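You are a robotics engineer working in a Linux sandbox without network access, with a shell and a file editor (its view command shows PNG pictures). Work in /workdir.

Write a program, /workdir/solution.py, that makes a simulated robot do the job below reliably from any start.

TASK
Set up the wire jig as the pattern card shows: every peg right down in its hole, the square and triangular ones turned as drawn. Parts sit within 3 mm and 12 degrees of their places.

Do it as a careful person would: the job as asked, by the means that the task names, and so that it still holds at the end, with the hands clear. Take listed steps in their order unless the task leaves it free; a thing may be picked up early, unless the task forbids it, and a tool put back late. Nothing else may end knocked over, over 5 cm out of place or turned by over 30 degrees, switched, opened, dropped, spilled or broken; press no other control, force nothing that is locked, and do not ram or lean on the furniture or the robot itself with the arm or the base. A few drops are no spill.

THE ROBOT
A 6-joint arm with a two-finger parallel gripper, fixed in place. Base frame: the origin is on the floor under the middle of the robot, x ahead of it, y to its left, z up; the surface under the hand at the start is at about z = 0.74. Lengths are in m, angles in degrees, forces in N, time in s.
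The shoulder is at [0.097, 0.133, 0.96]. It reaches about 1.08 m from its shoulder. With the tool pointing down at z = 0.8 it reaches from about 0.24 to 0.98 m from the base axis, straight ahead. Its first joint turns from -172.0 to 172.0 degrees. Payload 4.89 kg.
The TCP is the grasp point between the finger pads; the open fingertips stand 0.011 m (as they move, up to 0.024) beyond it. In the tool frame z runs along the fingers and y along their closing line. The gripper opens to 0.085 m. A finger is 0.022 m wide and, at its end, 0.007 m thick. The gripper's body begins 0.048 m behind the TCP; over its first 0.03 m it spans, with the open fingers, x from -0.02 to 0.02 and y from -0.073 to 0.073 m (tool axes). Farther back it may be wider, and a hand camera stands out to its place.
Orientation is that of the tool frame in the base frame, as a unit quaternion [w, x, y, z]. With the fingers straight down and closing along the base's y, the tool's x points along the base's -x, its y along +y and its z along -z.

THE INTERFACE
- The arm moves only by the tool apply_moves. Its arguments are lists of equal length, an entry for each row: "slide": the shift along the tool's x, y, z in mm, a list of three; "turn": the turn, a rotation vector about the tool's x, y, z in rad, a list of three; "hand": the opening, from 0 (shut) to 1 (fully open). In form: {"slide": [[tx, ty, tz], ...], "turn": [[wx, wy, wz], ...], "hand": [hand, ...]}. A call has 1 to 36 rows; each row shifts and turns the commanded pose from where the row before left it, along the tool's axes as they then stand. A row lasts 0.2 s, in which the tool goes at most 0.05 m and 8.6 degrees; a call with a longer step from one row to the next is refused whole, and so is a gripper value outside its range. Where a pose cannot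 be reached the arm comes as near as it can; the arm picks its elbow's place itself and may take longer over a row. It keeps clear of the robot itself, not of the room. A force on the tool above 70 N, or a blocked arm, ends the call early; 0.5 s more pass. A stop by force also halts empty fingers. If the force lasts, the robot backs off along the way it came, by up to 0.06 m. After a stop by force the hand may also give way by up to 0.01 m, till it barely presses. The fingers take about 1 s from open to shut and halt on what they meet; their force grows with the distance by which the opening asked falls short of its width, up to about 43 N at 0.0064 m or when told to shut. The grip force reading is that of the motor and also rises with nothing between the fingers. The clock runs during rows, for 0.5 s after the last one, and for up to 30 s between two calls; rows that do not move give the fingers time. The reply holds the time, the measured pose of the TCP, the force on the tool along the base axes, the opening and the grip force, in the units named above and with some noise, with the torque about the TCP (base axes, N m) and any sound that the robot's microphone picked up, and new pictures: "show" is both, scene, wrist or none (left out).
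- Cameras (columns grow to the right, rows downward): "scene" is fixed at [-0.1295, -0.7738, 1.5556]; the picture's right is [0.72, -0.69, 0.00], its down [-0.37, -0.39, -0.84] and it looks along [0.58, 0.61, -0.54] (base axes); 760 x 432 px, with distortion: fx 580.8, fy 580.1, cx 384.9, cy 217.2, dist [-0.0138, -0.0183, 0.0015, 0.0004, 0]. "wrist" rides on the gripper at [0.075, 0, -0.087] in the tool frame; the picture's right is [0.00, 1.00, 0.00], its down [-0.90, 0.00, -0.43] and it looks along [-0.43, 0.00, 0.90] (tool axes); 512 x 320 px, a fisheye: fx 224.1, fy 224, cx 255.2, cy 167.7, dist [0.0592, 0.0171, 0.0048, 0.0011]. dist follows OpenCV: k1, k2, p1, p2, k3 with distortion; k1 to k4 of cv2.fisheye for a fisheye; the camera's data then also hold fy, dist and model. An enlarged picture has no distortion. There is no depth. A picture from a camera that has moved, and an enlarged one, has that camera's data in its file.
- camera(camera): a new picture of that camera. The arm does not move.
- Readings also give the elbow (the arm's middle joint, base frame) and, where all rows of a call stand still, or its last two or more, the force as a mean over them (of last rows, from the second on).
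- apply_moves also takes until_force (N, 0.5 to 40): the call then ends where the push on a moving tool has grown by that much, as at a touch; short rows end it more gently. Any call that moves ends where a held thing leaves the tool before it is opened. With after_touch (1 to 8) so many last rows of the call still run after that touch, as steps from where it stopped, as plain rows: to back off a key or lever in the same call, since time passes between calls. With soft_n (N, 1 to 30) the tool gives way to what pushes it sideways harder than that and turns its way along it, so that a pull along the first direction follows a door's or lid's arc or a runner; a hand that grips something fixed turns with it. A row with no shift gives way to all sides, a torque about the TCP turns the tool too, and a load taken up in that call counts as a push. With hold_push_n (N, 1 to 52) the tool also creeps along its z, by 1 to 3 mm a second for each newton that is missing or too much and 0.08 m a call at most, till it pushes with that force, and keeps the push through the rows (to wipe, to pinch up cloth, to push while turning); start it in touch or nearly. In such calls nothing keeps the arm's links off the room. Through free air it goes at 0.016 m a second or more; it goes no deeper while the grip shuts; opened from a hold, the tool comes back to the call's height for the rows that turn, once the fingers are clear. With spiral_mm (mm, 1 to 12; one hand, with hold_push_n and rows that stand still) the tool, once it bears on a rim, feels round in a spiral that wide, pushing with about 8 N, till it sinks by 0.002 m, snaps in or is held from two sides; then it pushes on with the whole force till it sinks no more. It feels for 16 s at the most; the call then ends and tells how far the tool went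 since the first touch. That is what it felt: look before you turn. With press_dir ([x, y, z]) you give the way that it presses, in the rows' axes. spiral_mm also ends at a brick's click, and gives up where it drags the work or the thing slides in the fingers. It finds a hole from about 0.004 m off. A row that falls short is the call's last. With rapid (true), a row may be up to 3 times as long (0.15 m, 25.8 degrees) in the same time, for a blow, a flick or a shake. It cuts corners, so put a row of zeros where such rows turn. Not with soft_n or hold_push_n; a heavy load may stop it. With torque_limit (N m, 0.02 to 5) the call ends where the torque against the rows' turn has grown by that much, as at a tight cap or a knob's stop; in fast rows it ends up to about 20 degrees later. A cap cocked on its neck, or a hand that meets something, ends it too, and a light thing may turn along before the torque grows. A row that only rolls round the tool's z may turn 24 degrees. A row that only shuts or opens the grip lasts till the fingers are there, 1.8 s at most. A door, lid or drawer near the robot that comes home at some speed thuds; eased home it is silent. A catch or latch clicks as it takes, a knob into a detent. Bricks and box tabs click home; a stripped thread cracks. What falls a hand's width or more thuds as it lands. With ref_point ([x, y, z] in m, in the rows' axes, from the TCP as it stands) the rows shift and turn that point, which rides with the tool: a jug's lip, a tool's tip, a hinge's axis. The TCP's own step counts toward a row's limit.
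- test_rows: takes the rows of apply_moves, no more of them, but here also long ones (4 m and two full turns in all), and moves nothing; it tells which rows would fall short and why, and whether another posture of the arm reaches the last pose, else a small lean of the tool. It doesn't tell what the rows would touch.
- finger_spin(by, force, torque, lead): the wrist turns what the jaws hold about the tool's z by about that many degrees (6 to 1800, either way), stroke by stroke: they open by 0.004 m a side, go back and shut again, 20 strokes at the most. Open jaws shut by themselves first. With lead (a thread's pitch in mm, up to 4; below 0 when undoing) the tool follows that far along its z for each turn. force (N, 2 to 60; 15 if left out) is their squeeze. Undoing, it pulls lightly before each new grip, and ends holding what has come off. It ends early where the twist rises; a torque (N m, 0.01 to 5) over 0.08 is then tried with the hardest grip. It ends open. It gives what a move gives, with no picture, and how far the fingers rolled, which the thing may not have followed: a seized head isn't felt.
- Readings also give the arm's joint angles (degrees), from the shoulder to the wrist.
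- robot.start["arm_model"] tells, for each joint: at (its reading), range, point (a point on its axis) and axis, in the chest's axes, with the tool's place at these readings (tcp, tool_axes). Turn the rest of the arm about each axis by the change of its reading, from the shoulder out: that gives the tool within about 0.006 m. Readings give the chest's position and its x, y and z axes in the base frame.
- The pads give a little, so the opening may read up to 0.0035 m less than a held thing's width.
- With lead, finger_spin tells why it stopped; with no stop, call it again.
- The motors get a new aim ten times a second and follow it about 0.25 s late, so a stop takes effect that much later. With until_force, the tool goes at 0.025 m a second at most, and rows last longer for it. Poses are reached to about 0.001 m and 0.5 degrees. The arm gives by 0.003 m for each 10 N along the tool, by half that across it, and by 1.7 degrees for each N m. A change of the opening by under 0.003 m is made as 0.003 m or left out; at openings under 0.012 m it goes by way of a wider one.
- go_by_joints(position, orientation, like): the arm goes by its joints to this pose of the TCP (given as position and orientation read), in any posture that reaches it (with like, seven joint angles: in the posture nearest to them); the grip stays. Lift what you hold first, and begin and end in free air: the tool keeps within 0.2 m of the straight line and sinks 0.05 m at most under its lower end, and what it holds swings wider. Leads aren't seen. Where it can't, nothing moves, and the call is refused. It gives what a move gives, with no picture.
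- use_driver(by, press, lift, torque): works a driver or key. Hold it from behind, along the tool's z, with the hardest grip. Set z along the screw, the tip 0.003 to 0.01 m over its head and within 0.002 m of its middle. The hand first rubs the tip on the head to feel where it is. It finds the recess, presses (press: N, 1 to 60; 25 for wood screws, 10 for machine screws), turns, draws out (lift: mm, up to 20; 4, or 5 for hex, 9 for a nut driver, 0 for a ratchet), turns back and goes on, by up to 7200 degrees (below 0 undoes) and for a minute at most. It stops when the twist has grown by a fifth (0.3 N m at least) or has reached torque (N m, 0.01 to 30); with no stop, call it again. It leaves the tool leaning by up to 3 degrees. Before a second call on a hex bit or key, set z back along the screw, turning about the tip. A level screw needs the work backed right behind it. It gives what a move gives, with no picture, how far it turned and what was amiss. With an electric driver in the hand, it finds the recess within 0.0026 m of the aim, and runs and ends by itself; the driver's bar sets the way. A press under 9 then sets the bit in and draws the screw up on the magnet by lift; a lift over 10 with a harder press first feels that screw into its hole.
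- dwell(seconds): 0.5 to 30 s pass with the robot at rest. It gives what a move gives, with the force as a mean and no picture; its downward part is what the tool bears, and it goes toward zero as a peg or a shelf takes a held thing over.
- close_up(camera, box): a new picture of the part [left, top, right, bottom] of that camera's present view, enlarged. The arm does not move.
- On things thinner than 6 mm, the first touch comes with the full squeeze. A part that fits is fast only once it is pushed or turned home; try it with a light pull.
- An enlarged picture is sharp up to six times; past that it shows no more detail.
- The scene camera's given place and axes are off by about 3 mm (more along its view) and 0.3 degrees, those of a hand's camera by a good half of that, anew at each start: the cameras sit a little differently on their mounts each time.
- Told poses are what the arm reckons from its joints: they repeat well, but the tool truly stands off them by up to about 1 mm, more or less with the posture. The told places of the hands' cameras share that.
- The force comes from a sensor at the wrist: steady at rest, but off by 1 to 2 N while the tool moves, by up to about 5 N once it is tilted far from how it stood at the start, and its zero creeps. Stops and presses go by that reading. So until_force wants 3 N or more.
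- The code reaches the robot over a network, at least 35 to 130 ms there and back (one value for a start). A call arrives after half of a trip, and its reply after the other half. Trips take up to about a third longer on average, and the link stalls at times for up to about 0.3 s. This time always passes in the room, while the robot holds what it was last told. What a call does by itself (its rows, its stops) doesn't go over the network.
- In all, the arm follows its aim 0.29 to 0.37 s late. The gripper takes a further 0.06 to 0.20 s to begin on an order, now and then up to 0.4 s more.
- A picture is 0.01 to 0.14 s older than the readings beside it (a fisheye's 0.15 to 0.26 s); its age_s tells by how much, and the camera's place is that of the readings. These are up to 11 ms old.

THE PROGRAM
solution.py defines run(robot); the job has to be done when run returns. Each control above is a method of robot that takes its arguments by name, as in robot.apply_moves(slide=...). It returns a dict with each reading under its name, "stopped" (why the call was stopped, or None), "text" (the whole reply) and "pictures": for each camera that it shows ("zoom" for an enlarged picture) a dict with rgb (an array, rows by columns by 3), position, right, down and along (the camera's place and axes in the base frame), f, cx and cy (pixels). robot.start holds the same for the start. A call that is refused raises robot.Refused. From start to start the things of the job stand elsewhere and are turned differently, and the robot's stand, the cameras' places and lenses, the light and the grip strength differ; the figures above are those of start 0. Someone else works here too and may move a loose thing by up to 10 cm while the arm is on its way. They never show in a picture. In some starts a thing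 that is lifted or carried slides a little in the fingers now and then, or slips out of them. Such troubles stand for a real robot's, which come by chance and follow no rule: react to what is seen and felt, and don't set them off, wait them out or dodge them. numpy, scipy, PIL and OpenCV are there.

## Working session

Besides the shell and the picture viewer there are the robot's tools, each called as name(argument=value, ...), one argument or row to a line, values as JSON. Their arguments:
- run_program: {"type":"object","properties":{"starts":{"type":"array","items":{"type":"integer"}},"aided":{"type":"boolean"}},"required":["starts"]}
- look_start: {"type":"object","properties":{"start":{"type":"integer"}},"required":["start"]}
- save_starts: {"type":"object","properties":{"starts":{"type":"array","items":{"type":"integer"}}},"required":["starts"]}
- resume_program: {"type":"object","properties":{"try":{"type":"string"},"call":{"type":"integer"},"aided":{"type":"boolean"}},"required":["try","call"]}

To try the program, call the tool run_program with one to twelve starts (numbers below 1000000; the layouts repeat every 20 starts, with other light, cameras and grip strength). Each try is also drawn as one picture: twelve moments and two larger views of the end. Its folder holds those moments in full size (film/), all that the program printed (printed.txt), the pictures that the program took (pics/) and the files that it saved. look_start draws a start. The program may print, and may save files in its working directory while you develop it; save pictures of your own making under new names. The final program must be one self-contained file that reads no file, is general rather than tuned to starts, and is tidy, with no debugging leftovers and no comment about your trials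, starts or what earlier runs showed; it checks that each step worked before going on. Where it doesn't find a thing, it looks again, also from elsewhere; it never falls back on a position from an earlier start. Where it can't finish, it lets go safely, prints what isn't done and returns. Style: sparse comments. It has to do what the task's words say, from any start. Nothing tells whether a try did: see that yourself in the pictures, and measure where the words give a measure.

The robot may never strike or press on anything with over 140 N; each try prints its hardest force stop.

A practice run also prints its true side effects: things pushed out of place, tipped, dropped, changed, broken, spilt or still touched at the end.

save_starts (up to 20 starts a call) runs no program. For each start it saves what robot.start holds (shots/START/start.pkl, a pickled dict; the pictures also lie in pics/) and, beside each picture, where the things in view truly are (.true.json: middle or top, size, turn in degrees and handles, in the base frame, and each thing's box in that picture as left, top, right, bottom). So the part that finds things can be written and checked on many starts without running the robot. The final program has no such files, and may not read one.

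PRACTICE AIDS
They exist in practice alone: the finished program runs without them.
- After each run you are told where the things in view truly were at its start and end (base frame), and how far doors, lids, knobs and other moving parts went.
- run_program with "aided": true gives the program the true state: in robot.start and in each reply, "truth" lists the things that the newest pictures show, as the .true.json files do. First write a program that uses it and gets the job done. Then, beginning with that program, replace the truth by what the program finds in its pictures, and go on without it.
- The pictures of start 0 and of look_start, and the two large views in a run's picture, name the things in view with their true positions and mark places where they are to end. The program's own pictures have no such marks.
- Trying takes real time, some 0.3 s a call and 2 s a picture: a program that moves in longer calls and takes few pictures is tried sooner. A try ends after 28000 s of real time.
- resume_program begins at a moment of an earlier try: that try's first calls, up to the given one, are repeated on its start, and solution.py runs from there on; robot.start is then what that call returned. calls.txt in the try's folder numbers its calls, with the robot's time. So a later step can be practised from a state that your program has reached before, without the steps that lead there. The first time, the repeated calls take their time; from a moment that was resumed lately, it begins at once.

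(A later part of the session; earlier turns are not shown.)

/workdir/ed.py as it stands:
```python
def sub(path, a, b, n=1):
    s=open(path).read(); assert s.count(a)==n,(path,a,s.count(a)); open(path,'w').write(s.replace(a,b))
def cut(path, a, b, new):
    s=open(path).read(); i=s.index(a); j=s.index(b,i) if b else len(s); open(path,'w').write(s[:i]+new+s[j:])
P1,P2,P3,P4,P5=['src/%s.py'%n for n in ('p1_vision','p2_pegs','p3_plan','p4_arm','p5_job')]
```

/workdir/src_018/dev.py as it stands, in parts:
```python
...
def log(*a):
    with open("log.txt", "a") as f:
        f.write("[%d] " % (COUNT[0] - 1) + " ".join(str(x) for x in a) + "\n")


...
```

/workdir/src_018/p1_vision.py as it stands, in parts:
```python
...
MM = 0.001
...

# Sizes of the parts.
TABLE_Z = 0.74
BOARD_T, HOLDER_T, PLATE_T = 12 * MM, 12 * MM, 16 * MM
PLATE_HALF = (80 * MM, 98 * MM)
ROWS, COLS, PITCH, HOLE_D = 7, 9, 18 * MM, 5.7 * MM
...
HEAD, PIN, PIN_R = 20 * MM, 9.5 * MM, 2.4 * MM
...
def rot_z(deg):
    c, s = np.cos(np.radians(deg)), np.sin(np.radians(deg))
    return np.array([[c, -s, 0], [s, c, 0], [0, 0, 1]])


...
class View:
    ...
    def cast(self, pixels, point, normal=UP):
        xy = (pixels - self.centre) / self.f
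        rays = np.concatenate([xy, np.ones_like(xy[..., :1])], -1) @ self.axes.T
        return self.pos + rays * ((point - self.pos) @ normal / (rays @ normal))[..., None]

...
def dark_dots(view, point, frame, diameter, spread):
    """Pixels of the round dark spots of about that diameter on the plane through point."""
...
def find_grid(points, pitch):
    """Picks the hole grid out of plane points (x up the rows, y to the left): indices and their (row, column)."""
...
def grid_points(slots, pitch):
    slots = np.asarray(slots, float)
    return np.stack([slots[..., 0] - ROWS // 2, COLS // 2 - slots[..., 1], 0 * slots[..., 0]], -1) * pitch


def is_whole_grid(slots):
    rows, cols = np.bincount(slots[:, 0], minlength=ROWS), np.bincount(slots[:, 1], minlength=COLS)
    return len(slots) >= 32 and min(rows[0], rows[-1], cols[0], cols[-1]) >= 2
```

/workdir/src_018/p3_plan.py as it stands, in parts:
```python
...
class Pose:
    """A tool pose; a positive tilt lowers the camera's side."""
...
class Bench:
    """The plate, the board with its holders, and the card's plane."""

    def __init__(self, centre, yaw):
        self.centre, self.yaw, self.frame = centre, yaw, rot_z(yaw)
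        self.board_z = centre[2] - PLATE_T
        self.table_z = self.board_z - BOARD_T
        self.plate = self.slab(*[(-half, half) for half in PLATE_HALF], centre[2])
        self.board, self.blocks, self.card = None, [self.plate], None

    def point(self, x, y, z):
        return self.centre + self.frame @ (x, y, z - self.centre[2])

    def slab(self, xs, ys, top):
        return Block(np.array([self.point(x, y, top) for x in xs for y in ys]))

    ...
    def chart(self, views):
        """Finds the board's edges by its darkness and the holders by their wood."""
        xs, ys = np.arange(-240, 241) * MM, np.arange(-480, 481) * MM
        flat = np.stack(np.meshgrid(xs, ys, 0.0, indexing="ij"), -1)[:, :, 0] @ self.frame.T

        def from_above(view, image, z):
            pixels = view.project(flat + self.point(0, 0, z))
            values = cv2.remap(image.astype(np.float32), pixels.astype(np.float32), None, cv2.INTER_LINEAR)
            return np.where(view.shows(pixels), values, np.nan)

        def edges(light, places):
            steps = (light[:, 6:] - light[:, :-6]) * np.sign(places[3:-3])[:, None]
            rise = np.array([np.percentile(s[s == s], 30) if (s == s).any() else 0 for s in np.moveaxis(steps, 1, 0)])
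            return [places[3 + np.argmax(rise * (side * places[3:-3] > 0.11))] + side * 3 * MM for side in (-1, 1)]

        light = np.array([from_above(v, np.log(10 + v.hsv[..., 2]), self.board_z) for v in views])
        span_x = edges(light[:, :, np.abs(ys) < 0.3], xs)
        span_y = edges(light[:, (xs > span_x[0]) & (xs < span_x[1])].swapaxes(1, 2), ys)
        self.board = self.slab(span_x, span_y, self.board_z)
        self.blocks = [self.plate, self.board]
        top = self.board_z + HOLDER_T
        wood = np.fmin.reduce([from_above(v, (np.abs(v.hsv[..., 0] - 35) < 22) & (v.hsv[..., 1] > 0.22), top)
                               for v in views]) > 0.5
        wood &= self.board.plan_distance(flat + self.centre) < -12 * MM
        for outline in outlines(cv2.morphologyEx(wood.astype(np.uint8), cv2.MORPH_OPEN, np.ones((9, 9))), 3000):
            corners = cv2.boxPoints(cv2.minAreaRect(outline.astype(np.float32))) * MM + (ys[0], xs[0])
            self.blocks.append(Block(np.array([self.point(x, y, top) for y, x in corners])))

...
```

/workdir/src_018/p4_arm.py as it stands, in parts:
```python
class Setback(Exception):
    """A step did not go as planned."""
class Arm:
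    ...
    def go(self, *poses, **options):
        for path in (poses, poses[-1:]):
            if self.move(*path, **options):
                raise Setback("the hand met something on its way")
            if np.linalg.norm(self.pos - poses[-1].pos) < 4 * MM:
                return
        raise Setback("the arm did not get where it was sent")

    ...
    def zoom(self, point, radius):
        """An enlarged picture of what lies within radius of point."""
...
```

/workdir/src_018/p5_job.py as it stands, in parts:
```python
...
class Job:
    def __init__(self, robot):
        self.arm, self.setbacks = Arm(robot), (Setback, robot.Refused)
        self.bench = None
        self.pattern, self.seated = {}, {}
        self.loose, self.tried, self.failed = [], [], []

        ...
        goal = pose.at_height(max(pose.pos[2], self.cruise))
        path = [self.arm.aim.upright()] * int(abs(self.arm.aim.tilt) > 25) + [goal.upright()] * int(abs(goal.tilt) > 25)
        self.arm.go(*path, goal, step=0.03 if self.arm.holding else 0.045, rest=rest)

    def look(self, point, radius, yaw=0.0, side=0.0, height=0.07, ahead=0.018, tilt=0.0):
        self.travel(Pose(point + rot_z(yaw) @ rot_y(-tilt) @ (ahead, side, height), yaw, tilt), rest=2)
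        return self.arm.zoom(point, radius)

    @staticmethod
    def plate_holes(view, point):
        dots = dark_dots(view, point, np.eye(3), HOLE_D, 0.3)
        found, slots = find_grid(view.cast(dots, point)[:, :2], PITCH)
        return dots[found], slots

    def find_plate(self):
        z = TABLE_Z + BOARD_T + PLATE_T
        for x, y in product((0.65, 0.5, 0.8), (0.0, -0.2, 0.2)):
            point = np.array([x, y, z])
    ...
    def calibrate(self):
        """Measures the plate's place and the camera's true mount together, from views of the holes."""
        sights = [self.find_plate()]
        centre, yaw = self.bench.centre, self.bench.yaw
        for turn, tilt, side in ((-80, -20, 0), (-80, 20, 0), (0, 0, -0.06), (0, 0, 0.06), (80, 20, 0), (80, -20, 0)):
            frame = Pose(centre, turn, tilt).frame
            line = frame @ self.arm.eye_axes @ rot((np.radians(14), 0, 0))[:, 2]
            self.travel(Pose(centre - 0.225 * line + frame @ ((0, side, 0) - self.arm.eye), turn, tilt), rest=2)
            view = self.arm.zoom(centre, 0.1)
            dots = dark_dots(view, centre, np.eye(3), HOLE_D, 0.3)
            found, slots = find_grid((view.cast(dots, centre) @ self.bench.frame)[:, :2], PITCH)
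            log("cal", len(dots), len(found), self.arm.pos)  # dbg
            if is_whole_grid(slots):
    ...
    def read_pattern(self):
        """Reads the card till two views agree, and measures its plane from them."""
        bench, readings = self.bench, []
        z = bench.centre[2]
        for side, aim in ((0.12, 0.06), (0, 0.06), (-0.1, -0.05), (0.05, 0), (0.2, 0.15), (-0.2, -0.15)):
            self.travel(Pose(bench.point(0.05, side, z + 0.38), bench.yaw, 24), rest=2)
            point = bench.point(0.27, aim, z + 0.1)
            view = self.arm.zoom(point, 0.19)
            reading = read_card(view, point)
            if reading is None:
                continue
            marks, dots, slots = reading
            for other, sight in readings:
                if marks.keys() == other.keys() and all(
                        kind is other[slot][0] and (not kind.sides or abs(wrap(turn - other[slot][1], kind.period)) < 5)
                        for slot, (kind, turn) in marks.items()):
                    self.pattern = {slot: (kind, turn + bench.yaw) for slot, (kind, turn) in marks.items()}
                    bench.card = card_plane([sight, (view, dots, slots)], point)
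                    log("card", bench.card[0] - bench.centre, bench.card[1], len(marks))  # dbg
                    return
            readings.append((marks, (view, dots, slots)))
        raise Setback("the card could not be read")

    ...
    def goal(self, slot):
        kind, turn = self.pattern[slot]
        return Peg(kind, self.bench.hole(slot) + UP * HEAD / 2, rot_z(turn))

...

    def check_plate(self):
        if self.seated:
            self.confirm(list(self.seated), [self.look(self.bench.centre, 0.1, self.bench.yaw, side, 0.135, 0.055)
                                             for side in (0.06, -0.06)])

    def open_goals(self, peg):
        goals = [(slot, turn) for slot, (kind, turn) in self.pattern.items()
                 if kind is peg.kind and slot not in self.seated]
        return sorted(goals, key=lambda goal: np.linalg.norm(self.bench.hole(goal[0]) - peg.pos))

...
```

run_program(
  starts=[61,62,63,64,65,70,71,72,74,79],
)

```text
start 61: the program ran to its end; ended at 510 s after 391 calls; force stops 0; side effects: none; picture: runs/018_start61/film.png
truly, at the start (base frame, m): large round peg middle [0.625, -0.26, 0.769], turned -90.0 degrees; medium round peg middle [0.625, 0.13, 0.769], turned -90.0 degrees; medium round peg middle [0.68, -0.21, 0.769], turned -90.0 degrees; medium round peg middle [0.57, 0.23, 0.769], turned -90.0 degrees; square peg middle [0.579, 0.086, 0.767], turned 41.0 degrees; square peg middle [0.641, -0.38, 0.767], turned 7.0 degrees; triangular peg middle [0.622, 0.179, 0.769], turned -60.0 degrees; small round peg middle [0.57, -0.21, 0.769], turned -90.0 degrees; small round peg middle [0.68, 0.13, 0.769], turned -90.0 degrees; small round peg middle [0.57, -0.26, 0.769], turned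 -90.0 degrees; small round peg middle [0.57, 0.18, 0.769], turned -90.0 degrees; small round peg middle [0.68, -0.26, 0.769], turned -90.0 degrees; small round peg middle [0.625, 0.23, 0.769], turned -90.0 degrees; steel peg plate middle [0.625, -0.04, 0.76], turned -90.0 degrees; grey project board middle [0.625, -0.04, 0.752], turned -90.0 degrees
truly, at the end (base frame, m): large round peg middle [0.625, -0.039, 0.773], turned -89.0 degrees; medium round peg middle [0.679, -0.039, 0.773], turned -60.0 degrees; medium round peg middle [0.607, -0.093, 0.773], turned -90.0 degrees; medium round peg middle [0.607, 0.015, 0.773], turned -90.0 degrees; square peg middle [0.661, -0.003, 0.773], turned -1.0 degrees; square peg middle [0.661, -0.075, 0.773], turned 0.0 degrees; triangular peg middle [0.568, -0.039, 0.773], turned -89.0 degrees; small round peg middle [0.571, -0.075, 0.773], turned -61.0 degrees; small round peg middle [0.571, -0.003, 0.773], turned -121.0 degrees; small round peg middle [0.643, -0.111, 0.773], turned -90.0 degrees; small round peg middle [0.679, 0.033, 0.773], turned -90.0 degrees; small round peg middle [0.679, -0.111, 0.773], turned -90.0 degrees; small round peg middle [0.643, 0.033, 0.773], turned -90.0 degrees; steel peg plate middle [0.625, -0.04, 0.76], turned -90.0 degrees; grey project board middle [0.625, -0.04, 0.752], turned -90.0 degrees; pattern card middle [0.9, -0.018, 0.873], turned -89.0 degrees
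Done: all 13 pegs are in their holes.

start 62: the program ran to its end; ended at 477 s after 375 calls; force stops 0; side effects: none; picture: runs/018_start62/film.png
truly, at the start (base frame, m): large round peg middle [0.725, -0.36, 0.769], turned -90.0 degrees; medium round peg middle [0.725, 0.03, 0.769], turned -90.0 degrees; medium round peg middle [0.858, -0.267, 0.767], turned 81.0 degrees; medium round peg middle [0.67, 0.13, 0.769], turned -90.0 degrees; square peg middle [0.67, 0.03, 0.769], turned -45.0 degrees; square peg middle [0.754, -0.451, 0.767], turned 72.0 degrees; triangular peg middle [0.722, 0.079, 0.769], turned -60.0 degrees; small round peg middle [0.67, -0.31, 0.769], turned -90.0 degrees; small round peg middle [0.78, 0.03, 0.769], turned -90.0 degrees; small round peg middle [0.67, -0.36, 0.769], turned -90.0 degrees; small round peg middle [0.67, 0.08, 0.769], turned -90.0 degrees; small round peg middle [0.78, -0.36, 0.769], turned -90.0 degrees; small round peg middle [0.725, 0.13, 0.769], turned -90.0 degrees; steel peg plate middle [0.725, -0.14, 0.76], turned -90.0 degrees; grey project board middle [0.725, -0.14, 0.752], turned -90.0 degrees
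truly, at the end (base frame, m): large round peg middle [0.725, -0.139, 0.773], turned -90.0 degrees; medium round peg middle [0.707, -0.193, 0.773], turned -60.0 degrees; medium round peg middle [0.779, -0.139, 0.773], turned 80.0 degrees; medium round peg middle [0.707, -0.085, 0.773], turned -90.0 degrees; square peg middle [0.761, -0.103, 0.773], turned -89.0 degrees; square peg middle [0.761, -0.176, 0.773], turned 90.0 degrees; triangular peg middle [0.667, -0.139, 0.773], turned -90.0 degrees; small round peg middle [0.671, -0.175, 0.773], turned -60.0 degrees; small round peg middle [0.671, -0.103, 0.773], turned -120.0 degrees; small round peg middle [0.743, -0.211, 0.773], turned -90.0 degrees; small round peg middle [0.779, -0.067, 0.773], turned -90.0 degrees; small round peg middle [0.779, -0.211, 0.773], turned -90.0 degrees; small round peg middle [0.743, -0.067, 0.773], turned -90.0 degrees; steel peg plate middle [0.725, -0.139, 0.76], turned -90.0 degrees; grey project board middle [0.725, -0.14, 0.752], turned -90.0 degrees; pattern card middle [0.997, -0.14, 0.873], turned -90.0 degrees
Done: all 13 pegs are in their holes.

start 63: the program ran to its end; ended at 531 s after 378 calls; force stops 0; side effects: none; picture: runs/018_start63/film.png
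truly, at the start (base frame, m): large round peg middle [0.675, -0.31, 0.769], turned -90.0 degrees; medium round peg middle [0.675, 0.08, 0.769], turned -90.0 degrees; medium round peg middle [0.73, -0.26, 0.769], turned -90.0 degrees; medium round peg middle [0.62, 0.18, 0.769], turned -90.0 degrees; square peg middle [0.62, 0.08, 0.769], turned -45.0 degrees; square peg middle [0.666, -0.417, 0.767], turned 158.0 degrees; triangular peg middle [0.672, 0.129, 0.769], turned -60.0 degrees; small round peg middle [0.62, -0.26, 0.769], turned -90.0 degrees; small round peg middle [0.73, 0.08, 0.769], turned -90.0 degrees; small round peg middle [0.62, -0.31, 0.769], turned -90.0 degrees; small round peg middle [0.62, 0.13, 0.769], turned -90.0 degrees; small round peg middle [0.73, -0.31, 0.769], turned -90.0 degrees; small round peg middle [0.675, 0.18, 0.769], turned -90.0 degrees; steel peg plate middle [0.675, -0.09, 0.76], turned -90.0 degrees; grey project board middle [0.675, -0.09, 0.752], turned -90.0 degrees
truly, at the end (base frame, m): large round peg middle [0.675, -0.09, 0.773], turned -90.0 degrees; medium round peg middle [0.729, -0.09, 0.773], turned -59.0 degrees; medium round peg middle [0.657, -0.144, 0.773], turned -90.0 degrees; medium round peg middle [0.657, -0.036, 0.773], turned -90.0 degrees; square peg middle [0.711, -0.054, 0.773], turned -90.0 degrees; square peg middle [0.711, -0.125, 0.773], turned 180.0 degrees; triangular peg middle [0.618, -0.09, 0.773], turned -90.0 degrees; small round peg middle [0.621, -0.126, 0.773], turned -61.0 degrees; small round peg middle [0.621, -0.054, 0.773], turned -120.0 degrees; small round peg middle [0.693, -0.162, 0.773], turned -90.0 degrees; small round peg middle [0.729, -0.018, 0.773], turned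 -90.0 degrees; small round peg middle [0.729, -0.161, 0.773], turned -90.0 degrees; small round peg middle [0.693, -0.018, 0.773], turned -90.0 degrees; steel peg plate middle [0.675, -0.09, 0.76], turned -90.0 degrees; grey project board middle [0.675, -0.09, 0.752], turned -90.0 degrees; pattern card middle [0.947, -0.09, 0.873], turned -90.0 degrees
Done: all 13 pegs are in their holes.

start 64: the program ran to its end; ended at 484 s after 380 calls; force stops 0; side effects: none; picture: runs/018_start64/film.png
truly, at the start (base frame, m): large round peg middle [0.625, -0.26, 0.769], turned -90.0 degrees; medium round peg middle [0.625, 0.13, 0.769], turned -90.0 degrees; medium round peg middle [0.765, -0.154, 0.767], turned 57.0 degrees; medium round peg middle [0.57, 0.23, 0.769], turned -90.0 degrees; square peg middle [0.57, 0.13, 0.769], turned -45.0 degrees; square peg middle [0.625, -0.31, 0.769], turned -45.0 degrees; triangular peg middle [0.622, 0.178, 0.769], turned -60.0 degrees; small round peg middle [0.57, -0.21, 0.769], turned -90.0 degrees; small round peg middle [0.68, 0.13, 0.769], turned -90.0 degrees; small round peg middle [0.57, -0.26, 0.769], turned -90.0 degrees; small round peg middle [0.57, 0.18, 0.769], turned -90.0 degrees; small round peg middle [0.68, -0.26, 0.769], turned -90.0 degrees; small round peg middle [0.625, 0.23, 0.769], turned -90.0 degrees; steel peg plate middle [0.625, -0.04, 0.76], turned -90.0 degrees; grey project board middle [0.625, -0.04, 0.752], turned -90.0 degrees
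truly, at the end (base frame, m): large round peg middle [0.625, -0.04, 0.773], turned -60.0 degrees; medium round peg middle [0.607, -0.093, 0.773], turned -59.0 degrees; medium round peg middle [0.679, -0.04, 0.773], turned 56.0 degrees; medium round peg middle [0.607, 0.015, 0.773], turned -90.0 degrees; square peg middle [0.661, -0.003, 0.773], turned -90.0 degrees; square peg middle [0.661, -0.076, 0.773], turned -1.0 degrees; triangular peg middle [0.567, -0.04, 0.773], turned -90.0 degrees; small round peg middle [0.571, -0.075, 0.773], turned -60.0 degrees; small round peg middle [0.571, -0.003, 0.773], turned -120.0 degrees; small round peg middle [0.643, -0.111, 0.773], turned -90.0 degrees; small round peg middle [0.679, 0.033, 0.773], turned -90.0 degrees; small round peg middle [0.679, -0.111, 0.773], turned -90.0 degrees; small round peg middle [0.643, 0.033, 0.773], turned -90.0 degrees; steel peg plate middle [0.625, -0.04, 0.76], turned -90.0 degrees; grey project board middle [0.625, -0.04, 0.752], turned -90.0 degrees; pattern card middle [0.9, -0.038, 0.873], turned -90.0 degrees
Done: all 13 pegs are in their holes.

start 65: the program ran to its end; ended at 605 s after 425 calls; force stops 0; side effects: none; picture: runs/018_start65/film.png
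truly, at the start (base frame, m): large round peg middle [0.625, -0.26, 0.769], turned -90.0 degrees; medium round peg middle [0.625, 0.13, 0.769], turned -90.0 degrees; medium round peg middle [0.753, -0.217, 0.767], turned -134.0 degrees; medium round peg middle [0.57, 0.23, 0.769], turned -90.0 degrees; square peg middle [0.57, 0.13, 0.769], turned -45.0 degrees; square peg middle [0.625, -0.31, 0.769], turned -45.0 degrees; triangular peg middle [0.622, 0.179, 0.769], turned -60.0 degrees; small round peg middle [0.596, -0.179, 0.767], turned 75.0 degrees; small round peg middle [0.68, 0.13, 0.769], turned -90.0 degrees; small round peg middle [0.57, -0.26, 0.769], turned -90.0 degrees; small round peg middle [0.57, 0.18, 0.769], turned -90.0 degrees; small round peg middle [0.68, -0.26, 0.769], turned -90.0 degrees; small round peg middle [0.625, 0.23, 0.769], turned -90.0 degrees; steel peg plate middle [0.625, -0.04, 0.76], turned -90.0 degrees; grey project board middle [0.625, -0.04, 0.752], turned -90.0 degrees; pattern card middle [0.897, -0.04, 0.873], turned -90.0 degrees
truly, at the end (base frame, m): large round peg middle [0.625, -0.039, 0.773], turned -59.0 degrees; medium round peg middle [0.679, -0.039, 0.773], turned -59.0 degrees; medium round peg middle [0.607, -0.093, 0.773], turned -146.0 degrees; medium round peg middle [0.607, 0.015, 0.773], turned -90.0 degrees; square peg middle [0.661, -0.003, 0.773], turned -89.0 degrees; square peg middle [0.661, -0.075, 0.773], turned -1.0 degrees; triangular peg middle [0.567, -0.039, 0.773], turned -90.0 degrees; small round peg middle [0.643, -0.111, 0.773], turned 165.0 degrees; small round peg middle [0.571, -0.003, 0.773], turned -120.0 degrees; small round peg middle [0.679, -0.111, 0.773], turned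 -90.0 degrees; small round peg middle [0.679, 0.033, 0.773], turned -90.0 degrees; small round peg middle [0.571, -0.075, 0.773], turned -60.0 degrees; small round peg middle [0.643, 0.033, 0.773], turned -90.0 degrees; steel peg plate middle [0.625, -0.039, 0.76], turned -90.0 degrees; grey project board middle [0.625, -0.04, 0.752], turned -90.0 degrees; pattern card middle [0.897, -0.04, 0.873], turned -90.0 degrees
Setback: the peg has left the fingers
Done: all 13 pegs are in their holes.

start 70: the program ran to its end; ended at 481 s after 381 calls; force stops 0; side effects: none; picture: runs/018_start70/film.png
truly, at the start (base frame, m): large round peg middle [0.625, -0.26, 0.769], turned -90.0 degrees; medium round peg middle [0.625, 0.13, 0.769], turned -90.0 degrees; medium round peg middle [0.737, -0.199, 0.767], turned -3.0 degrees; medium round peg middle [0.57, 0.23, 0.769], turned -90.0 degrees; square peg middle [0.57, 0.13, 0.769], turned -45.0 degrees; square peg middle [0.621, -0.355, 0.767], turned 124.0 degrees; triangular peg middle [0.622, 0.179, 0.769], turned -60.0 degrees; small round peg middle [0.57, -0.21, 0.769], turned -90.0 degrees; small round peg middle [0.68, 0.13, 0.769], turned -90.0 degrees; small round peg middle [0.57, -0.26, 0.769], turned -90.0 degrees; small round peg middle [0.57, 0.18, 0.769], turned -90.0 degrees; small round peg middle [0.68, -0.26, 0.769], turned -90.0 degrees; small round peg middle [0.625, 0.23, 0.769], turned -90.0 degrees; steel peg plate middle [0.625, -0.04, 0.76], turned -90.0 degrees; grey project board middle [0.625, -0.04, 0.752], turned -90.0 degrees; pattern card middle [0.899, -0.028, 0.873], turned -90.0 degrees
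truly, at the end (base frame, m): large round peg middle [0.625, -0.039, 0.773], turned -90.0 degrees; medium round peg middle [0.679, -0.039, 0.773], turned -60.0 degrees; medium round peg middle [0.607, -0.093, 0.773], turned -5.0 degrees; medium round peg middle [0.607, 0.015, 0.773], turned -90.0 degrees; square peg middle [0.661, -0.003, 0.773], turned -90.0 degrees; square peg middle [0.661, -0.075, 0.773], turned 90.0 degrees; triangular peg middle [0.567, -0.039, 0.773], turned -89.0 degrees; small round peg middle [0.571, -0.075, 0.773], turned -60.0 degrees; small round peg middle [0.571, -0.003, 0.773], turned -120.0 degrees; small round peg middle [0.643, -0.111, 0.773], turned -90.0 degrees; small round peg middle [0.679, 0.033, 0.773], turned -90.0 degrees; small round peg middle [0.679, -0.111, 0.773], turned -90.0 degrees; small round peg middle [0.643, 0.033, 0.773], turned -90.0 degrees; steel peg plate middle [0.625, -0.039, 0.76], turned -90.0 degrees; grey project board middle [0.625, -0.04, 0.752], turned -90.0 degrees; pattern card middle [0.899, -0.028, 0.873], turned -90.0 degrees
Done: all 13 pegs are in their holes.

start 71: the program ran to its end; ended at 474 s after 366 calls; force stops 0; side effects: none; picture: runs/018_start71/film.png
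truly, at the start (base frame, m): large round peg middle [0.625, -0.26, 0.769], turned -90.0 degrees; medium round peg middle [0.625, 0.13, 0.769], turned -90.0 degrees; medium round peg middle [0.775, -0.232, 0.767], turned -149.0 degrees; medium round peg middle [0.57, 0.23, 0.769], turned -90.0 degrees; square peg middle [0.57, 0.13, 0.769], turned -45.0 degrees; square peg middle [0.662, -0.387, 0.767], turned -176.0 degrees; triangular peg middle [0.622, 0.179, 0.769], turned -60.0 degrees; small round peg middle [0.604, -0.174, 0.767], turned -90.0 degrees; small round peg middle [0.68, 0.13, 0.769], turned -90.0 degrees; small round peg middle [0.57, -0.26, 0.769], turned -90.0 degrees; small round peg middle [0.57, 0.18, 0.769], turned -90.0 degrees; small round peg middle [0.68, -0.26, 0.769], turned -90.0 degrees; small round peg middle [0.625, 0.23, 0.769], turned -90.0 degrees
truly, at the end (base frame, m): large round peg middle [0.625, -0.039, 0.773], turned -90.0 degrees; medium round peg middle [0.607, -0.093, 0.773], turned -60.0 degrees; medium round peg middle [0.679, -0.039, 0.773], turned -149.0 degrees; medium round peg middle [0.607, 0.015, 0.773], turned -90.0 degrees; square peg middle [0.661, -0.003, 0.773], turned -90.0 degrees; square peg middle [0.661, -0.075, 0.773], turned -90.0 degrees; triangular peg middle [0.567, -0.039, 0.773], turned -89.0 degrees; small round peg middle [0.643, -0.111, 0.773], turned 0.0 degrees; small round peg middle [0.571, -0.003, 0.773], turned -121.0 degrees; small round peg middle [0.571, -0.075, 0.773], turned -60.0 degrees; small round peg middle [0.679, 0.033, 0.773], turned -90.0 degrees; small round peg middle [0.679, -0.111, 0.773], turned -91.0 degrees; small round peg middle [0.643, 0.033, 0.773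], turned -90.0 degrees; steel peg plate middle [0.625, -0.039, 0.76], turned -90.0 degrees; grey project board middle [0.625, -0.04, 0.752], turned -90.0 degrees; pattern card middle [0.897, -0.04, 0.873], turned -90.0 degrees
Done: all 13 pegs are in their holes.

start 72: the program ran to its end; ended at 538 s after 387 calls; force stops 0; side effects: none; picture: runs/018_start72/film.png
truly, at the start (base frame, m): large round peg middle [0.675, -0.36, 0.769], turned -90.0 degrees; medium round peg middle [0.675, 0.03, 0.769], turned -90.0 degrees; medium round peg middle [0.754, -0.278, 0.767], turned 135.0 degrees; medium round peg middle [0.62, 0.13, 0.769], turned -90.0 degrees; square peg middle [0.62, 0.03, 0.769], turned -45.0 degrees; square peg middle [0.71, -0.474, 0.767], turned -20.0 degrees; triangular peg middle [0.672, 0.079, 0.769], turned -60.0 degrees; small round peg middle [0.624, -0.266, 0.767], turned 32.0 degrees; small round peg middle [0.73, 0.03, 0.769], turned -90.0 degrees; small round peg middle [0.62, -0.36, 0.769], turned -90.0 degrees; small round peg middle [0.62, 0.08, 0.769], turned -90.0 degrees; small round peg middle [0.73, -0.36, 0.769], turned -90.0 degrees; small round peg middle [0.675, 0.13, 0.769], turned -90.0 degrees; steel peg plate middle [0.675, -0.14, 0.76], turned -90.0 degrees; grey project board middle [0.675, -0.14, 0.752], turned -90.0 degrees
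truly, at the end (base frame, m): large round peg middle [0.675, -0.139, 0.773], turned -90.0 degrees; medium round peg middle [0.729, -0.139, 0.773], turned -59.0 degrees; medium round peg middle [0.657, -0.193, 0.773], turned 76.0 degrees; medium round peg middle [0.657, -0.085, 0.773], turned -90.0 degrees; square peg middle [0.711, -0.103, 0.773], turned -90.0 degrees; square peg middle [0.711, -0.175, 0.773], turned 0.0 degrees; triangular peg middle [0.618, -0.139, 0.773], turned -91.0 degrees; small round peg middle [0.693, -0.211, 0.773], turned 106.0 degrees; small round peg middle [0.621, -0.103, 0.773], turned -120.0 degrees; small round peg middle [0.729, -0.211, 0.773], turned -90.0 degrees; small round peg middle [0.729, -0.067, 0.773], turned -90.0 degrees; small round peg middle [0.621, -0.175, 0.773], turned -59.0 degrees; small round peg middle [0.693, -0.067, 0.773], turned -90.0 degrees; steel peg plate middle [0.675, -0.139, 0.76], turned -90.0 degrees; grey project board middle [0.675, -0.14, 0.752], turned -90.0 degrees; pattern card middle [0.947, -0.14, 0.873], turned -90.0 degrees
Done: all 13 pegs are in their holes.

start 74: the program ran to its end; ended at 515 s after 403 calls; force stops 0; side effects: none; picture: runs/018_start74/film.png
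truly, at the start (base frame, m): large round peg middle [0.675, -0.21, 0.769], turned -90.0 degrees; medium round peg middle [0.675, 0.18, 0.769], turned -90.0 degrees; medium round peg middle [0.825, -0.176, 0.767], turned 15.0 degrees; medium round peg middle [0.62, 0.28, 0.769], turned -90.0 degrees; square peg middle [0.62, 0.18, 0.769], turned -45.0 degrees; square peg middle [0.685, -0.33, 0.767], turned -118.0 degrees; triangular peg middle [0.672, 0.229, 0.769], turned -60.0 degrees; small round peg middle [0.651, -0.127, 0.767], turned 52.0 degrees; small round peg middle [0.73, 0.18, 0.769], turned -90.0 degrees; small round peg middle [0.62, -0.21, 0.769], turned -90.0 degrees; small round peg middle [0.62, 0.23, 0.769], turned -90.0 degrees; small round peg middle [0.73, -0.21, 0.769], turned -90.0 degrees; small round peg middle [0.675, 0.28, 0.769], turned -90.0 degrees; steel peg plate middle [0.675, 0.01, 0.76], turned -90.0 degrees; grey project board middle [0.675, 0.01, 0.752], turned -90.0 degrees
truly, at the end (base frame, m): large round peg middle [0.675, 0.011, 0.773], turned -103.0 degrees; medium round peg middle [0.657, -0.043, 0.773], turned -60.0 degrees; medium round peg middle [0.729, 0.011, 0.773], turned 15.0 degrees; medium round peg middle [0.657, 0.065, 0.773], turned -90.0 degrees; square peg middle [0.711, 0.047, 0.773], turned -90.0 degrees; square peg middle [0.711, -0.025, 0.773], turned -90.0 degrees; triangular peg middle [0.618, 0.011, 0.773], turned -89.0 degrees; small round peg middle [0.693, -0.061, 0.773], turned 143.0 degrees; small round peg middle [0.729, 0.083, 0.773], turned -64.0 degrees; small round peg middle [0.729, -0.061, 0.773], turned -90.0 degrees; small round peg middle [0.621, 0.047, 0.773], turned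 -120.0 degrees; small round peg middle [0.621, -0.025, 0.773], turned -60.0 degrees; small round peg middle [0.693, 0.083, 0.773], turned -90.0 degrees; steel peg plate middle [0.675, 0.011, 0.76], turned -90.0 degrees; grey project board middle [0.675, 0.01, 0.752], turned -90.0 degrees; pattern card middle [0.947, 0.01, 0.873], turned -90.0 degrees
Setback: the peg has left the fingers
Done: all 13 pegs are in their holes.

start 79: the program ran to its end; ended at 570 s after 432 calls; force stops 0; side effects: none; picture: runs/018_start79/film.png
truly, at the start (base frame, m): large round peg middle [0.625, -0.26, 0.769], turned -90.0 degrees; medium round peg middle [0.625, 0.13, 0.769], turned -90.0 degrees; medium round peg middle [0.741, -0.181, 0.767], turned 136.0 degrees; medium round peg middle [0.57, 0.23, 0.769], turned -90.0 degrees; square peg middle [0.57, 0.13, 0.769], turned -45.0 degrees; square peg middle [0.643, -0.391, 0.767], turned -138.0 degrees; triangular peg middle [0.622, 0.179, 0.769], turned -60.0 degrees; small round peg middle [0.596, -0.178, 0.767], turned 147.0 degrees; small round peg middle [0.68, 0.13, 0.769], turned -90.0 degrees; small round peg middle [0.57, -0.26, 0.769], turned -90.0 degrees; small round peg middle [0.57, 0.18, 0.769], turned -90.0 degrees; small round peg middle [0.68, -0.26, 0.769], turned -90.0 degrees; small round peg middle [0.625, 0.23, 0.769], turned -90.0 degrees; steel peg plate middle [0.625, -0.04, 0.76], turned -90.0 degrees; grey project board middle [0.625, -0.04, 0.752], turned -90.0 degrees; pattern card middle [0.897, -0.04, 0.873], turned -90.0 degrees
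truly, at the end (base frame, m): large round peg middle [0.625, -0.039, 0.773], turned -90.0 degrees; medium round peg middle [0.607, -0.093, 0.773], turned -90.0 degrees; medium round peg middle [0.679, -0.039, 0.773], turned 136.0 degrees; medium round peg middle [0.607, 0.015, 0.773], turned -90.0 degrees; square peg middle [0.661, -0.003, 0.773], turned -90.0 degrees; square peg middle [0.661, -0.075, 0.773], turned 90.0 degrees; triangular peg middle [0.568, -0.039, 0.773], turned -90.0 degrees; small round peg middle [0.643, -0.111, 0.773], turned -124.0 degrees; small round peg middle [0.571, -0.003, 0.773], turned -120.0 degrees; small round peg middle [0.679, -0.111, 0.773], turned -90.0 degrees; small round peg middle [0.679, 0.033, 0.773], turned -90.0 degrees; small round peg middle [0.571, -0.075, 0.773], turned -60.0 degrees; small round peg middle [0.643, 0.033, 0.773], turned -90.0 degrees; steel peg plate middle [0.625, -0.04, 0.76], turned -90.0 degrees; grey project board middle [0.625, -0.04, 0.752], turned -90.0 degrees; pattern card middle [0.897, -0.04, 0.873], turned -90.0 degrees
Setback: the fingers did not close on the peg
Done: all 13 pegs are in their holes.
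```

```bash
cd /workdir && for s in 65 74 79; do echo "=== $s"; grep -n -B14 -A14 SETBACK runs/018_start$s/log.txt | cut -c1-210; done
```

```text
=== 65
25-[12]    apply 4 {} [ 773.3 -213.7  846.9] 0.0853 [0.3, 0.4, -0.4] None
26-[13]   pin contrast 0.02 facing 0.95
27-[13] peg medium round [ 752.5 -214.7  772.3] lean 0.4 pin -13 face -1.3 agree 1.00
28-[13]   plan grip yaw 0 tilt 0 place yaw 0 tilt 0 H3 gap 30.0
29-[13]    apply 1 {} [ 751.8 -215.   846.6] 0.0305 [1.0, 0.0, -0.2] None
30-[13]    apply 1 {} [ 752.8 -215.4  846.8] 0.0305 [0.6, -0.1, 0.0] None
31-[13]    apply 1 {} [ 752.4 -214.1  846.5] 0.0305 [0.6, -0.1, -0.5] None
32-[13]    apply 1 {} [ 752.8 -215.3  846.9] 0.0305 [0.1, 0.2, -0.1] None
33-[13]    apply 12 {'until_force': 5} [ 752.1 -214.6  790.4] 0.0305 [0.0, 0.2, 0.1] None
34-[13]    apply 1 {} [ 752.1 -214.6  790.3] 0.018 [0.1, -0.2, 0.1] None
35-[13]   grip gap 18.0 of 18.0 [-0.4 -0.  18.1]
36-[13]    apply 4 {} [ 752.6 -214.9  847.3] 0.018 [0.6, -0.1, -0.9] None
37-[13]    apply 9 {} [605.7 -92.4 847.8] 0.0 [0.6, -0.2, -0.6] stopped in row 9: the held thing left the tool; the commande
38-[13]    apply 1 {} [605.7 -92.4 847.8] 0.0 [0.1, -0.3, -0.6] None
39:[13] SETBACK the peg has left the fingers
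40-[13]    apply 11 {} [ 663.2  232.6 1031.8] 0.0 [-0.1, 0.1, -1.0] None
41-[14]    apply 9 {} [ 664.2  -38.  1031.6] 0.0 [0.2, 0.3, -0.5] None
42-[15]    apply 9 {} [ 664.9 -308.2 1031.2] 0.0 [0.3, 0.8, -0.3] None
43-[16] survey 13 [('me', 565, -63), ('sm', 595, -174), ('la', 624, -258), ('me', 568, 232), ('me', 625, 130), ('tr', 624, 181), ('sq', 625, -308), ('sq', 569, 130), ('sm', 624, 232), ('sm', 569, -257), ('sm', 
44-[16]    apply 11 {} [583.1  16.8 849.9] 0.0 [0.2, -0.5, 0.1] None
45-[17]    apply 4 {} [583.1 -63.  850. ] 0.0 [0.5, 0.8, -0.1] None
46-[18]   pin contrast 0.95 facing 0.94
47-[18] peg medium round [565.8 -62.  778. ] lean 179.7 pin 177 face 1.1 agree 0.85
48-[18]   plan grip yaw -3 tilt 40 place yaw -90 tilt -50 None gap 30.0
49-[18]    apply 7 {} [554.  -61.5 847.8] 0.03 [-0.1, 0.0, -1.1] None
50-[18]    apply 10 {'until_force': 5} [554.2 -61.7 799.5] 0.03 [-0.3, 0.0, -0.3] None
51-[18]    apply 6 {'until_force': 5} [554.4 -61.7 793.3] 0.03 [0.3, 0.0, 0.6] stopped in row 6: the force on the tool changed by as much a
52-[18]   floor felt at -0.5
53-[18]    apply 1 {} [554.2 -61.7 794.2] 0.03 [-0.4, 0.2, -0.8] None
=== 74
121-[26]   seated? I5 [ 0.2  0.2 -0.4] lean 0.1 turn 2.5 agree 0.99
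122-[26]    apply 4 {} [ 691.3 -128.7  848.2] 0.0245 [0.1, -0.7, 0.1] None
123-[27]    apply 4 {} [ 691.  -208.7  847. ] 0.0245 [-0.5, -0.6, 0.3] None
124-[28]   pin contrast 0.02 facing 0.94
125-[28] peg large round [ 673.5 -208.1  774.7] lean 0.4 pin -21 face 3.3 agree 1.00
126-[28]   plan grip yaw 0 tilt 0 place yaw 0 tilt 0 E4 gap 38.0
127-[28]    apply 1 {} [ 672.6 -208.4  847.6] 0.0384 [0.1, -0.1, 0.0] None
128-[28]    apply 1 {} [ 673.4 -207.9  847.3] 0.0384 [0.5, -0.2, -0.2] None
129-[28]    apply 11 {'until_force': 5} [ 673.3 -207.9  792.3] 0.0384 [0.1, -0.6, 1.0] None
130-[28]    apply 1 {} [ 673.5 -208.6  792.7] 0.026 [0.0, -2.6, 1.4] None
131-[28]   grip gap 26.0 of 26.0 [-0.1  0.  17.6]
132-[28]    apply 4 {} [ 673.6 -207.8  847.2] 0.026 [0.2, -0.6, -0.4] None
133-[28]    apply 10 {} [672.5 -46.9 847.9] 0.0 [-0.2, -0.4, 0.3] stopped in row 6: the held thing left the tool; the commande
134-[28]    apply 1 {} [672.6 -47.  847.8] 0.0 [-0.2, -0.6, 0.2] None
135:[28] SETBACK the peg has left the fingers
136-[28]    apply 6 {} [728.1  71.9 903. ] 0.0 [-0.6, -0.4, 0.5] None
137-[29]    apply 5 {} [728.2 -48.8 903.4] 0.0 [-0.2, 0.0, 0.0] None
138-[30]   holes 60 [-0.1   0.02  0.04]
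139-[30]   holes 60 [ 0.21  0.11 -0.08]
140-[30]   seated? E7 [0.3 0.1 0.5] lean 0.3 turn 3.8 agree 0.99
141-[30]   seated? G6 [ 0.2 -0.2  0.2] lean 0.2 turn -1.0 agree 1.00
142-[30]   seated? I5 [-0.1  0.2  0.5] lean 0.5 turn 9.0 agree 0.94
143-[30]    apply 10 {} [ 712.8  282.1 1031.6] 0.0 [-0.1, -0.8, 0.5] None
144-[31]    apply 8 {} [ 713.    11.7 1032.5] 0.0 [-0.4, 0.0, 0.6] None
145-[32]    apply 8 {} [ 712.6 -258.2 1032.9] 0.0 [-0.3, 0.0, 0.6] None
146-[33] survey 10 [('la', 673, -112), ('me', 618, 281), ('me', 674, 180), ('tr', 674, 231), ('sq', 618, 181), ('sm', 674, 281), ('sm', 618, 230), ('sm', 618, -208), ('sm', 729, -208), ('sm', 728, 181)]
147-[33]    apply 9 {} [690.6 -31.2 848. ] 0.0 [-0.4, -0.3, 1.1] None
148-[34]    apply 4 {} [ 690.9 -111.8  848.3] 0.0 [-0.1, 0.3, 0.2] None
149-[35]   leaning 9 against 80 lean 39
=== 79
50-[16]   seated? E7 [0.4 0.1 0.3] lean 0.1 turn -3.6 agree 0.99
51-[16]    apply 9 {} [ 662.6 -313.   846.6] 0.0295 [0.4, 0.1, 0.0] None
52-[17]    apply 4 {} [ 662.7 -392.5  847.3] 0.0295 [0.3, 0.1, 0.1] None
53-[18]   pin contrast 0.02 facing 0.95
54-[18] peg square [ 644.2 -390.9  771.2] lean 0.2 pin -34 face -2.9 agree 1.00
55-[18]   plan grip yaw -3 tilt 0 place yaw 45 tilt 0 G6 gap 28.0
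56-[18]    apply 1 {} [ 644.1 -389.8  847.6] 0.0295 [0.3, 0.1, 0.0] None
57-[18]    apply 1 {} [ 644.1 -391.3  847.6] 0.0295 [0.4, 0.0, -0.1] None
58-[18]    apply 1 {} [ 644.2 -391.3  847.6] 0.0295 [0.2, 0.0, -0.3] None
59-[18]    apply 1 {} [ 644.9 -390.7  847.6] 0.0295 [0.3, -0.2, -0.1] None
60-[18]    apply 12 {'until_force': 5} [ 644.3 -390.7  790.7] 0.0295 [0.0, -0.2, 0.2] None
61-[18]    apply 1 {} [ 644.3 -390.7  790.7] 0.0 [0.1, -0.2, 0.1] None
62-[18]   grip gap 0.0 of 16.0 [ 0.1 -0.  19.5]
63-[18]    apply 1 {} [ 644.3 -390.7  790.7] 0.0281 [0.0, -0.2, 0.1] None
64:[18] SETBACK the fingers did not close on the peg
65-[18]    apply 4 {} [ 644.4 -390.5  847.7] 0.0281 [0.1, -0.3, -0.3] None
66-[18]    apply 12 {} [680.3  21.  902.4] 0.0281 [0.5, 0.1, -0.1] None
67-[19]    apply 5 {} [680.5 -99.4 902.4] 0.0281 [-0.1, 0.3, 0.1] None
68-[20]   holes 62 [ 0.21  0.26 -0.2 ]
69-[20]   holes 62 [-0.06  0.01  0.03]
70-[20]   seated? E7 [0.4 0.1 0.2] lean 0.3 turn -3.8 agree 0.99
71-[20]    apply 10 {} [ 664.7  231.5 1031. ] 0.0281 [0.4, -0.1, -0.2] None
72-[21]    apply 9 {} [ 665.6  -39.1 1031.3] 0.0281 [0.3, 0.1, -0.3] None
73-[22]    apply 9 {} [ 666.6 -309.3 1031.5] 0.0281 [0.2, 0.2, -0.2] None
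74-[23] survey 12 [('sq', 703, -341), ('sm', 596, -174), ('la', 626, -260), ('me', 570, 230), ('me', 626, 128), ('tr', 626, 180), ('sq', 571, 130), ('sm', 626, 230), ('sm', 570, 179), ('sm', 570, -260), ('sm', 
75-[23]    apply 7 {} [ 720.8 -260.3  847.4] 0.0281 [0.1, 0.1, 0.4] None
76-[24]    apply 4 {} [ 720.8 -340.3  847.1] 0.0281 [0.1, 0.1, -0.1] None
77-[25]    apply 7 {} [ 697.9 -342.9  847.4] 0.0281 [-0.7, -0.5, -0.6] None
78-[26]   pin contrast 0.03 facing 0.59
```

View /workdir/runs/018_start79/film.png

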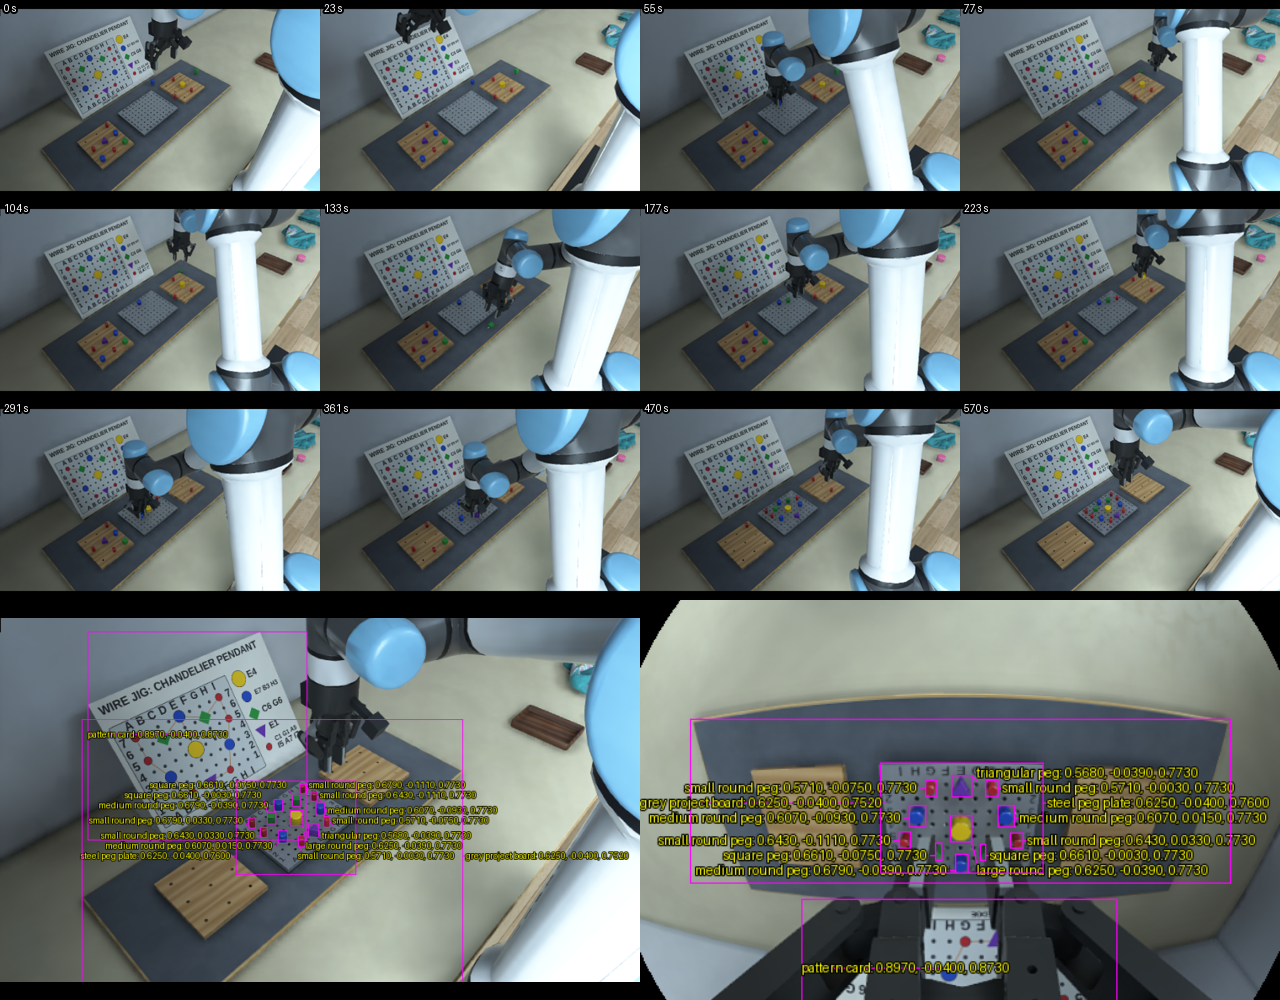

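```bash
cd /workdir && cat ed.py && cat > e1.py <<'EOF'
from ed import *
sub(P3, '''    def __init__(self, centre, yaw):
        self.centre, self.yaw, self.frame = centre, yaw, rot_z(yaw)
        self.board_z = centre[2] - PLATE_T
        self.table_z = self.board_z - BOARD_T
        self.plate = self.slab(*[(-half, half) for half in PLATE_HALF], centre[2])
        self.board, self.blocks, self.card = None, [self.plate], None
''', '''    def __init__(self, centre, yaw):
        self.board_z = centre[2] - PLATE_T
        self.table_z = self.board_z - BOARD_T
        self.board, self.blocks, self.card = None, [], None
        self.place_plate(centre, yaw)

    def place_plate(self, centre, yaw):
        self.centre, self.yaw, self.frame = centre, yaw, rot_z(yaw)
        self.blocks[:1] = [self.slab(*[(-half, half) for half in PLATE_HALF], centre[2])]
''')
sub(P3, "        self.blocks = [self.plate, self.board]\n", "        self.blocks[1:] = [self.board]\n")
cut(P5, "    @staticmethod\n    def plate_holes", "        for turn, tilt, side in", '''    def find_plate(self, near):
        """The plate's middle and turn, and the view of its holes that gave them."""
        for x, y in product((0, -0.15, 0.15), (0, -0.2, 0.2)):
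            point = near + (x, y, 0)
            for _ in range(3):
                self.arm.go(Pose(point + (0.04, 0, 0.27)), rest=2)
                view = self.arm.zoom(point, 0.18)
                dots = dark_dots(view, point, np.eye(3), HOLE_D, 0.3)
                found, slots = find_grid(view.cast(dots, point)[:, :2], PITCH)
                log("plate holes", len(dots), len(slots))  # dbg
                if len(slots) < 12:
                    break
                holes, grid = view.cast(dots[found], point), grid_points(slots, PITCH)
                ratio, middle = np.polyfit(grid[:, 0] + 1j * grid[:, 1], holes[:, 0] + 1j * holes[:, 1], 1)
                if abs(abs(ratio) - 1) > 0.1:
                    break
                if is_whole_grid(slots):
                    centre = np.array([middle.real, middle.imag, point[2]])
                    return centre, np.angle(ratio, deg=True), (view, dots[found], slots)
                point = holes.mean(0)
        raise Setback("the plate was not found")

    def follow_plate(self):
        centre, yaw, _ = self.find_plate(self.bench.centre)
        log("follow", ((centre - self.bench.centre) * 1000).round(2), round(yaw - self.bench.yaw, 2))  # dbg
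        if np.linalg.norm(centre - self.bench.centre) > 2 * MM or abs(yaw - self.bench.yaw) > 1:
            self.bench.place_plate(centre, yaw)

    def calibrate(self):
        """Measures the plate's place and the camera's true mount together, from views of the holes."""
        centre, yaw, sight = self.find_plate(np.array([*WORK_MIDDLE, TABLE_Z + BOARD_T + PLATE_T]))
        self.bench, sights = Bench(centre, yaw), [sight]
''')
sub(P5, "{slot: (kind, turn + bench.yaw) for slot, (kind, turn) in marks.items()}", "marks")
sub(P5, "UP * HEAD / 2, rot_z(turn))", "UP * HEAD / 2, rot_z(self.bench.yaw + turn))")
sub(P5, "        goals = [(slot, turn) for slot, (kind, turn) in self.pattern.items()", "        goals = [(slot, self.bench.yaw + turn) for slot, (kind, turn) in self.pattern.items()")
sub(P5, '''    def check_plate(self):
        if self.seated:
''', '''    def check_plate(self):
        self.follow_plate()
        if self.seated:
''')
sub(P1, '''# Sizes of the parts.
TABLE_Z = 0.74
''', '''# Where the search for the plate begins, and the sizes of the parts.
WORK_MIDDLE, TABLE_Z = (0.65, 0.0), 0.74
''')
EOF
python3 e1.py && grep -n "self.plate\b\|bench.plate\|plate_holes" src/*.py; sed -n 28,70p src/p5_job.py; grep -h SETBACK runs/0{0[5-9],1[0-4],18}*/log.txt | cut -d' ' -f3- | sort | uniq -c
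```

```text
def sub(path, a, b, n=1):
    s=open(path).read(); assert s.count(a)==n,(path,a,s.count(a)); open(path,'w').write(s.replace(a,b))
def cut(path, a, b, new):
    s=open(path).read(); i=s.index(a); j=s.index(b,i) if b else len(s); open(path,'w').write(s[:i]+new+s[j:])
P1,P2,P3,P4,P5=['src/%s.py'%n for n in ('p1_vision','p2_pegs','p3_plan','p4_arm','p5_job')]

    def look(self, point, radius, yaw=0.0, side=0.0, height=0.07, ahead=0.018, tilt=0.0):
        self.travel(Pose(point + rot_z(yaw) @ rot_y(-tilt) @ (ahead, side, height), yaw, tilt), rest=2)
        return self.arm.zoom(point, radius)

    def find_plate(self, near):
        """The plate's middle and turn, and the view of its holes that gave them."""
        for x, y in product((0, -0.15, 0.15), (0, -0.2, 0.2)):
            point = near + (x, y, 0)
            for _ in range(3):
                self.arm.go(Pose(point + (0.04, 0, 0.27)), rest=2)
                view = self.arm.zoom(point, 0.18)
                dots = dark_dots(view, point, np.eye(3), HOLE_D, 0.3)
                found, slots = find_grid(view.cast(dots, point)[:, :2], PITCH)
                log("plate holes", len(dots), len(slots))  # dbg
                if len(slots) < 12:
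                    break
                holes, grid = view.cast(dots[found], point), grid_points(slots, PITCH)
                ratio, middle = np.polyfit(grid[:, 0] + 1j * grid[:, 1], holes[:, 0] + 1j * holes[:, 1], 1)
                if abs(abs(ratio) - 1) > 0.1:
                    break
                if is_whole_grid(slots):
                    centre = np.array([middle.real, middle.imag, point[2]])
                    return centre, np.angle(ratio, deg=True), (view, dots[found], slots)
                point = holes.mean(0)
        raise Setback("the plate was not found")

    def follow_plate(self):
        centre, yaw, _ = self.find_plate(self.bench.centre)
        log("follow", ((centre - self.bench.centre) * 1000).round(2), round(yaw - self.bench.yaw, 2))  # dbg
        if np.linalg.norm(centre - self.bench.centre) > 2 * MM or abs(yaw - self.bench.yaw) > 1:
            self.bench.place_plate(centre, yaw)

    def calibrate(self):
        """Measures the plate's place and the camera's true mount together, from views of the holes."""
        centre, yaw, sight = self.find_plate(np.array([*WORK_MIDDLE, TABLE_Z + BOARD_T + PLATE_T]))
        self.bench, sights = Bench(centre, yaw), [sight]
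        for turn, tilt, side in ((-80, -20, 0), (-80, 20, 0), (0, 0, -0.06), (0, 0, 0.06), (80, 20, 0), (80, -20, 0)):
            frame = Pose(centre, turn, tilt).frame
            line = frame @ self.arm.eye_axes @ rot((np.radians(14), 0, 0))[:, 2]
            self.travel(Pose(centre - 0.225 * line + frame @ ((0, side, 0) - self.arm.eye), turn, tilt), rest=2)
            view = self.arm.zoom(centre, 0.1)
            dots = dark_dots(view, centre, np.eye(3), HOLE_D, 0.3)
      5 the fingers did not close on the peg
      1 the medium round peg is not where it was seen
     23 the peg has left the fingers
```

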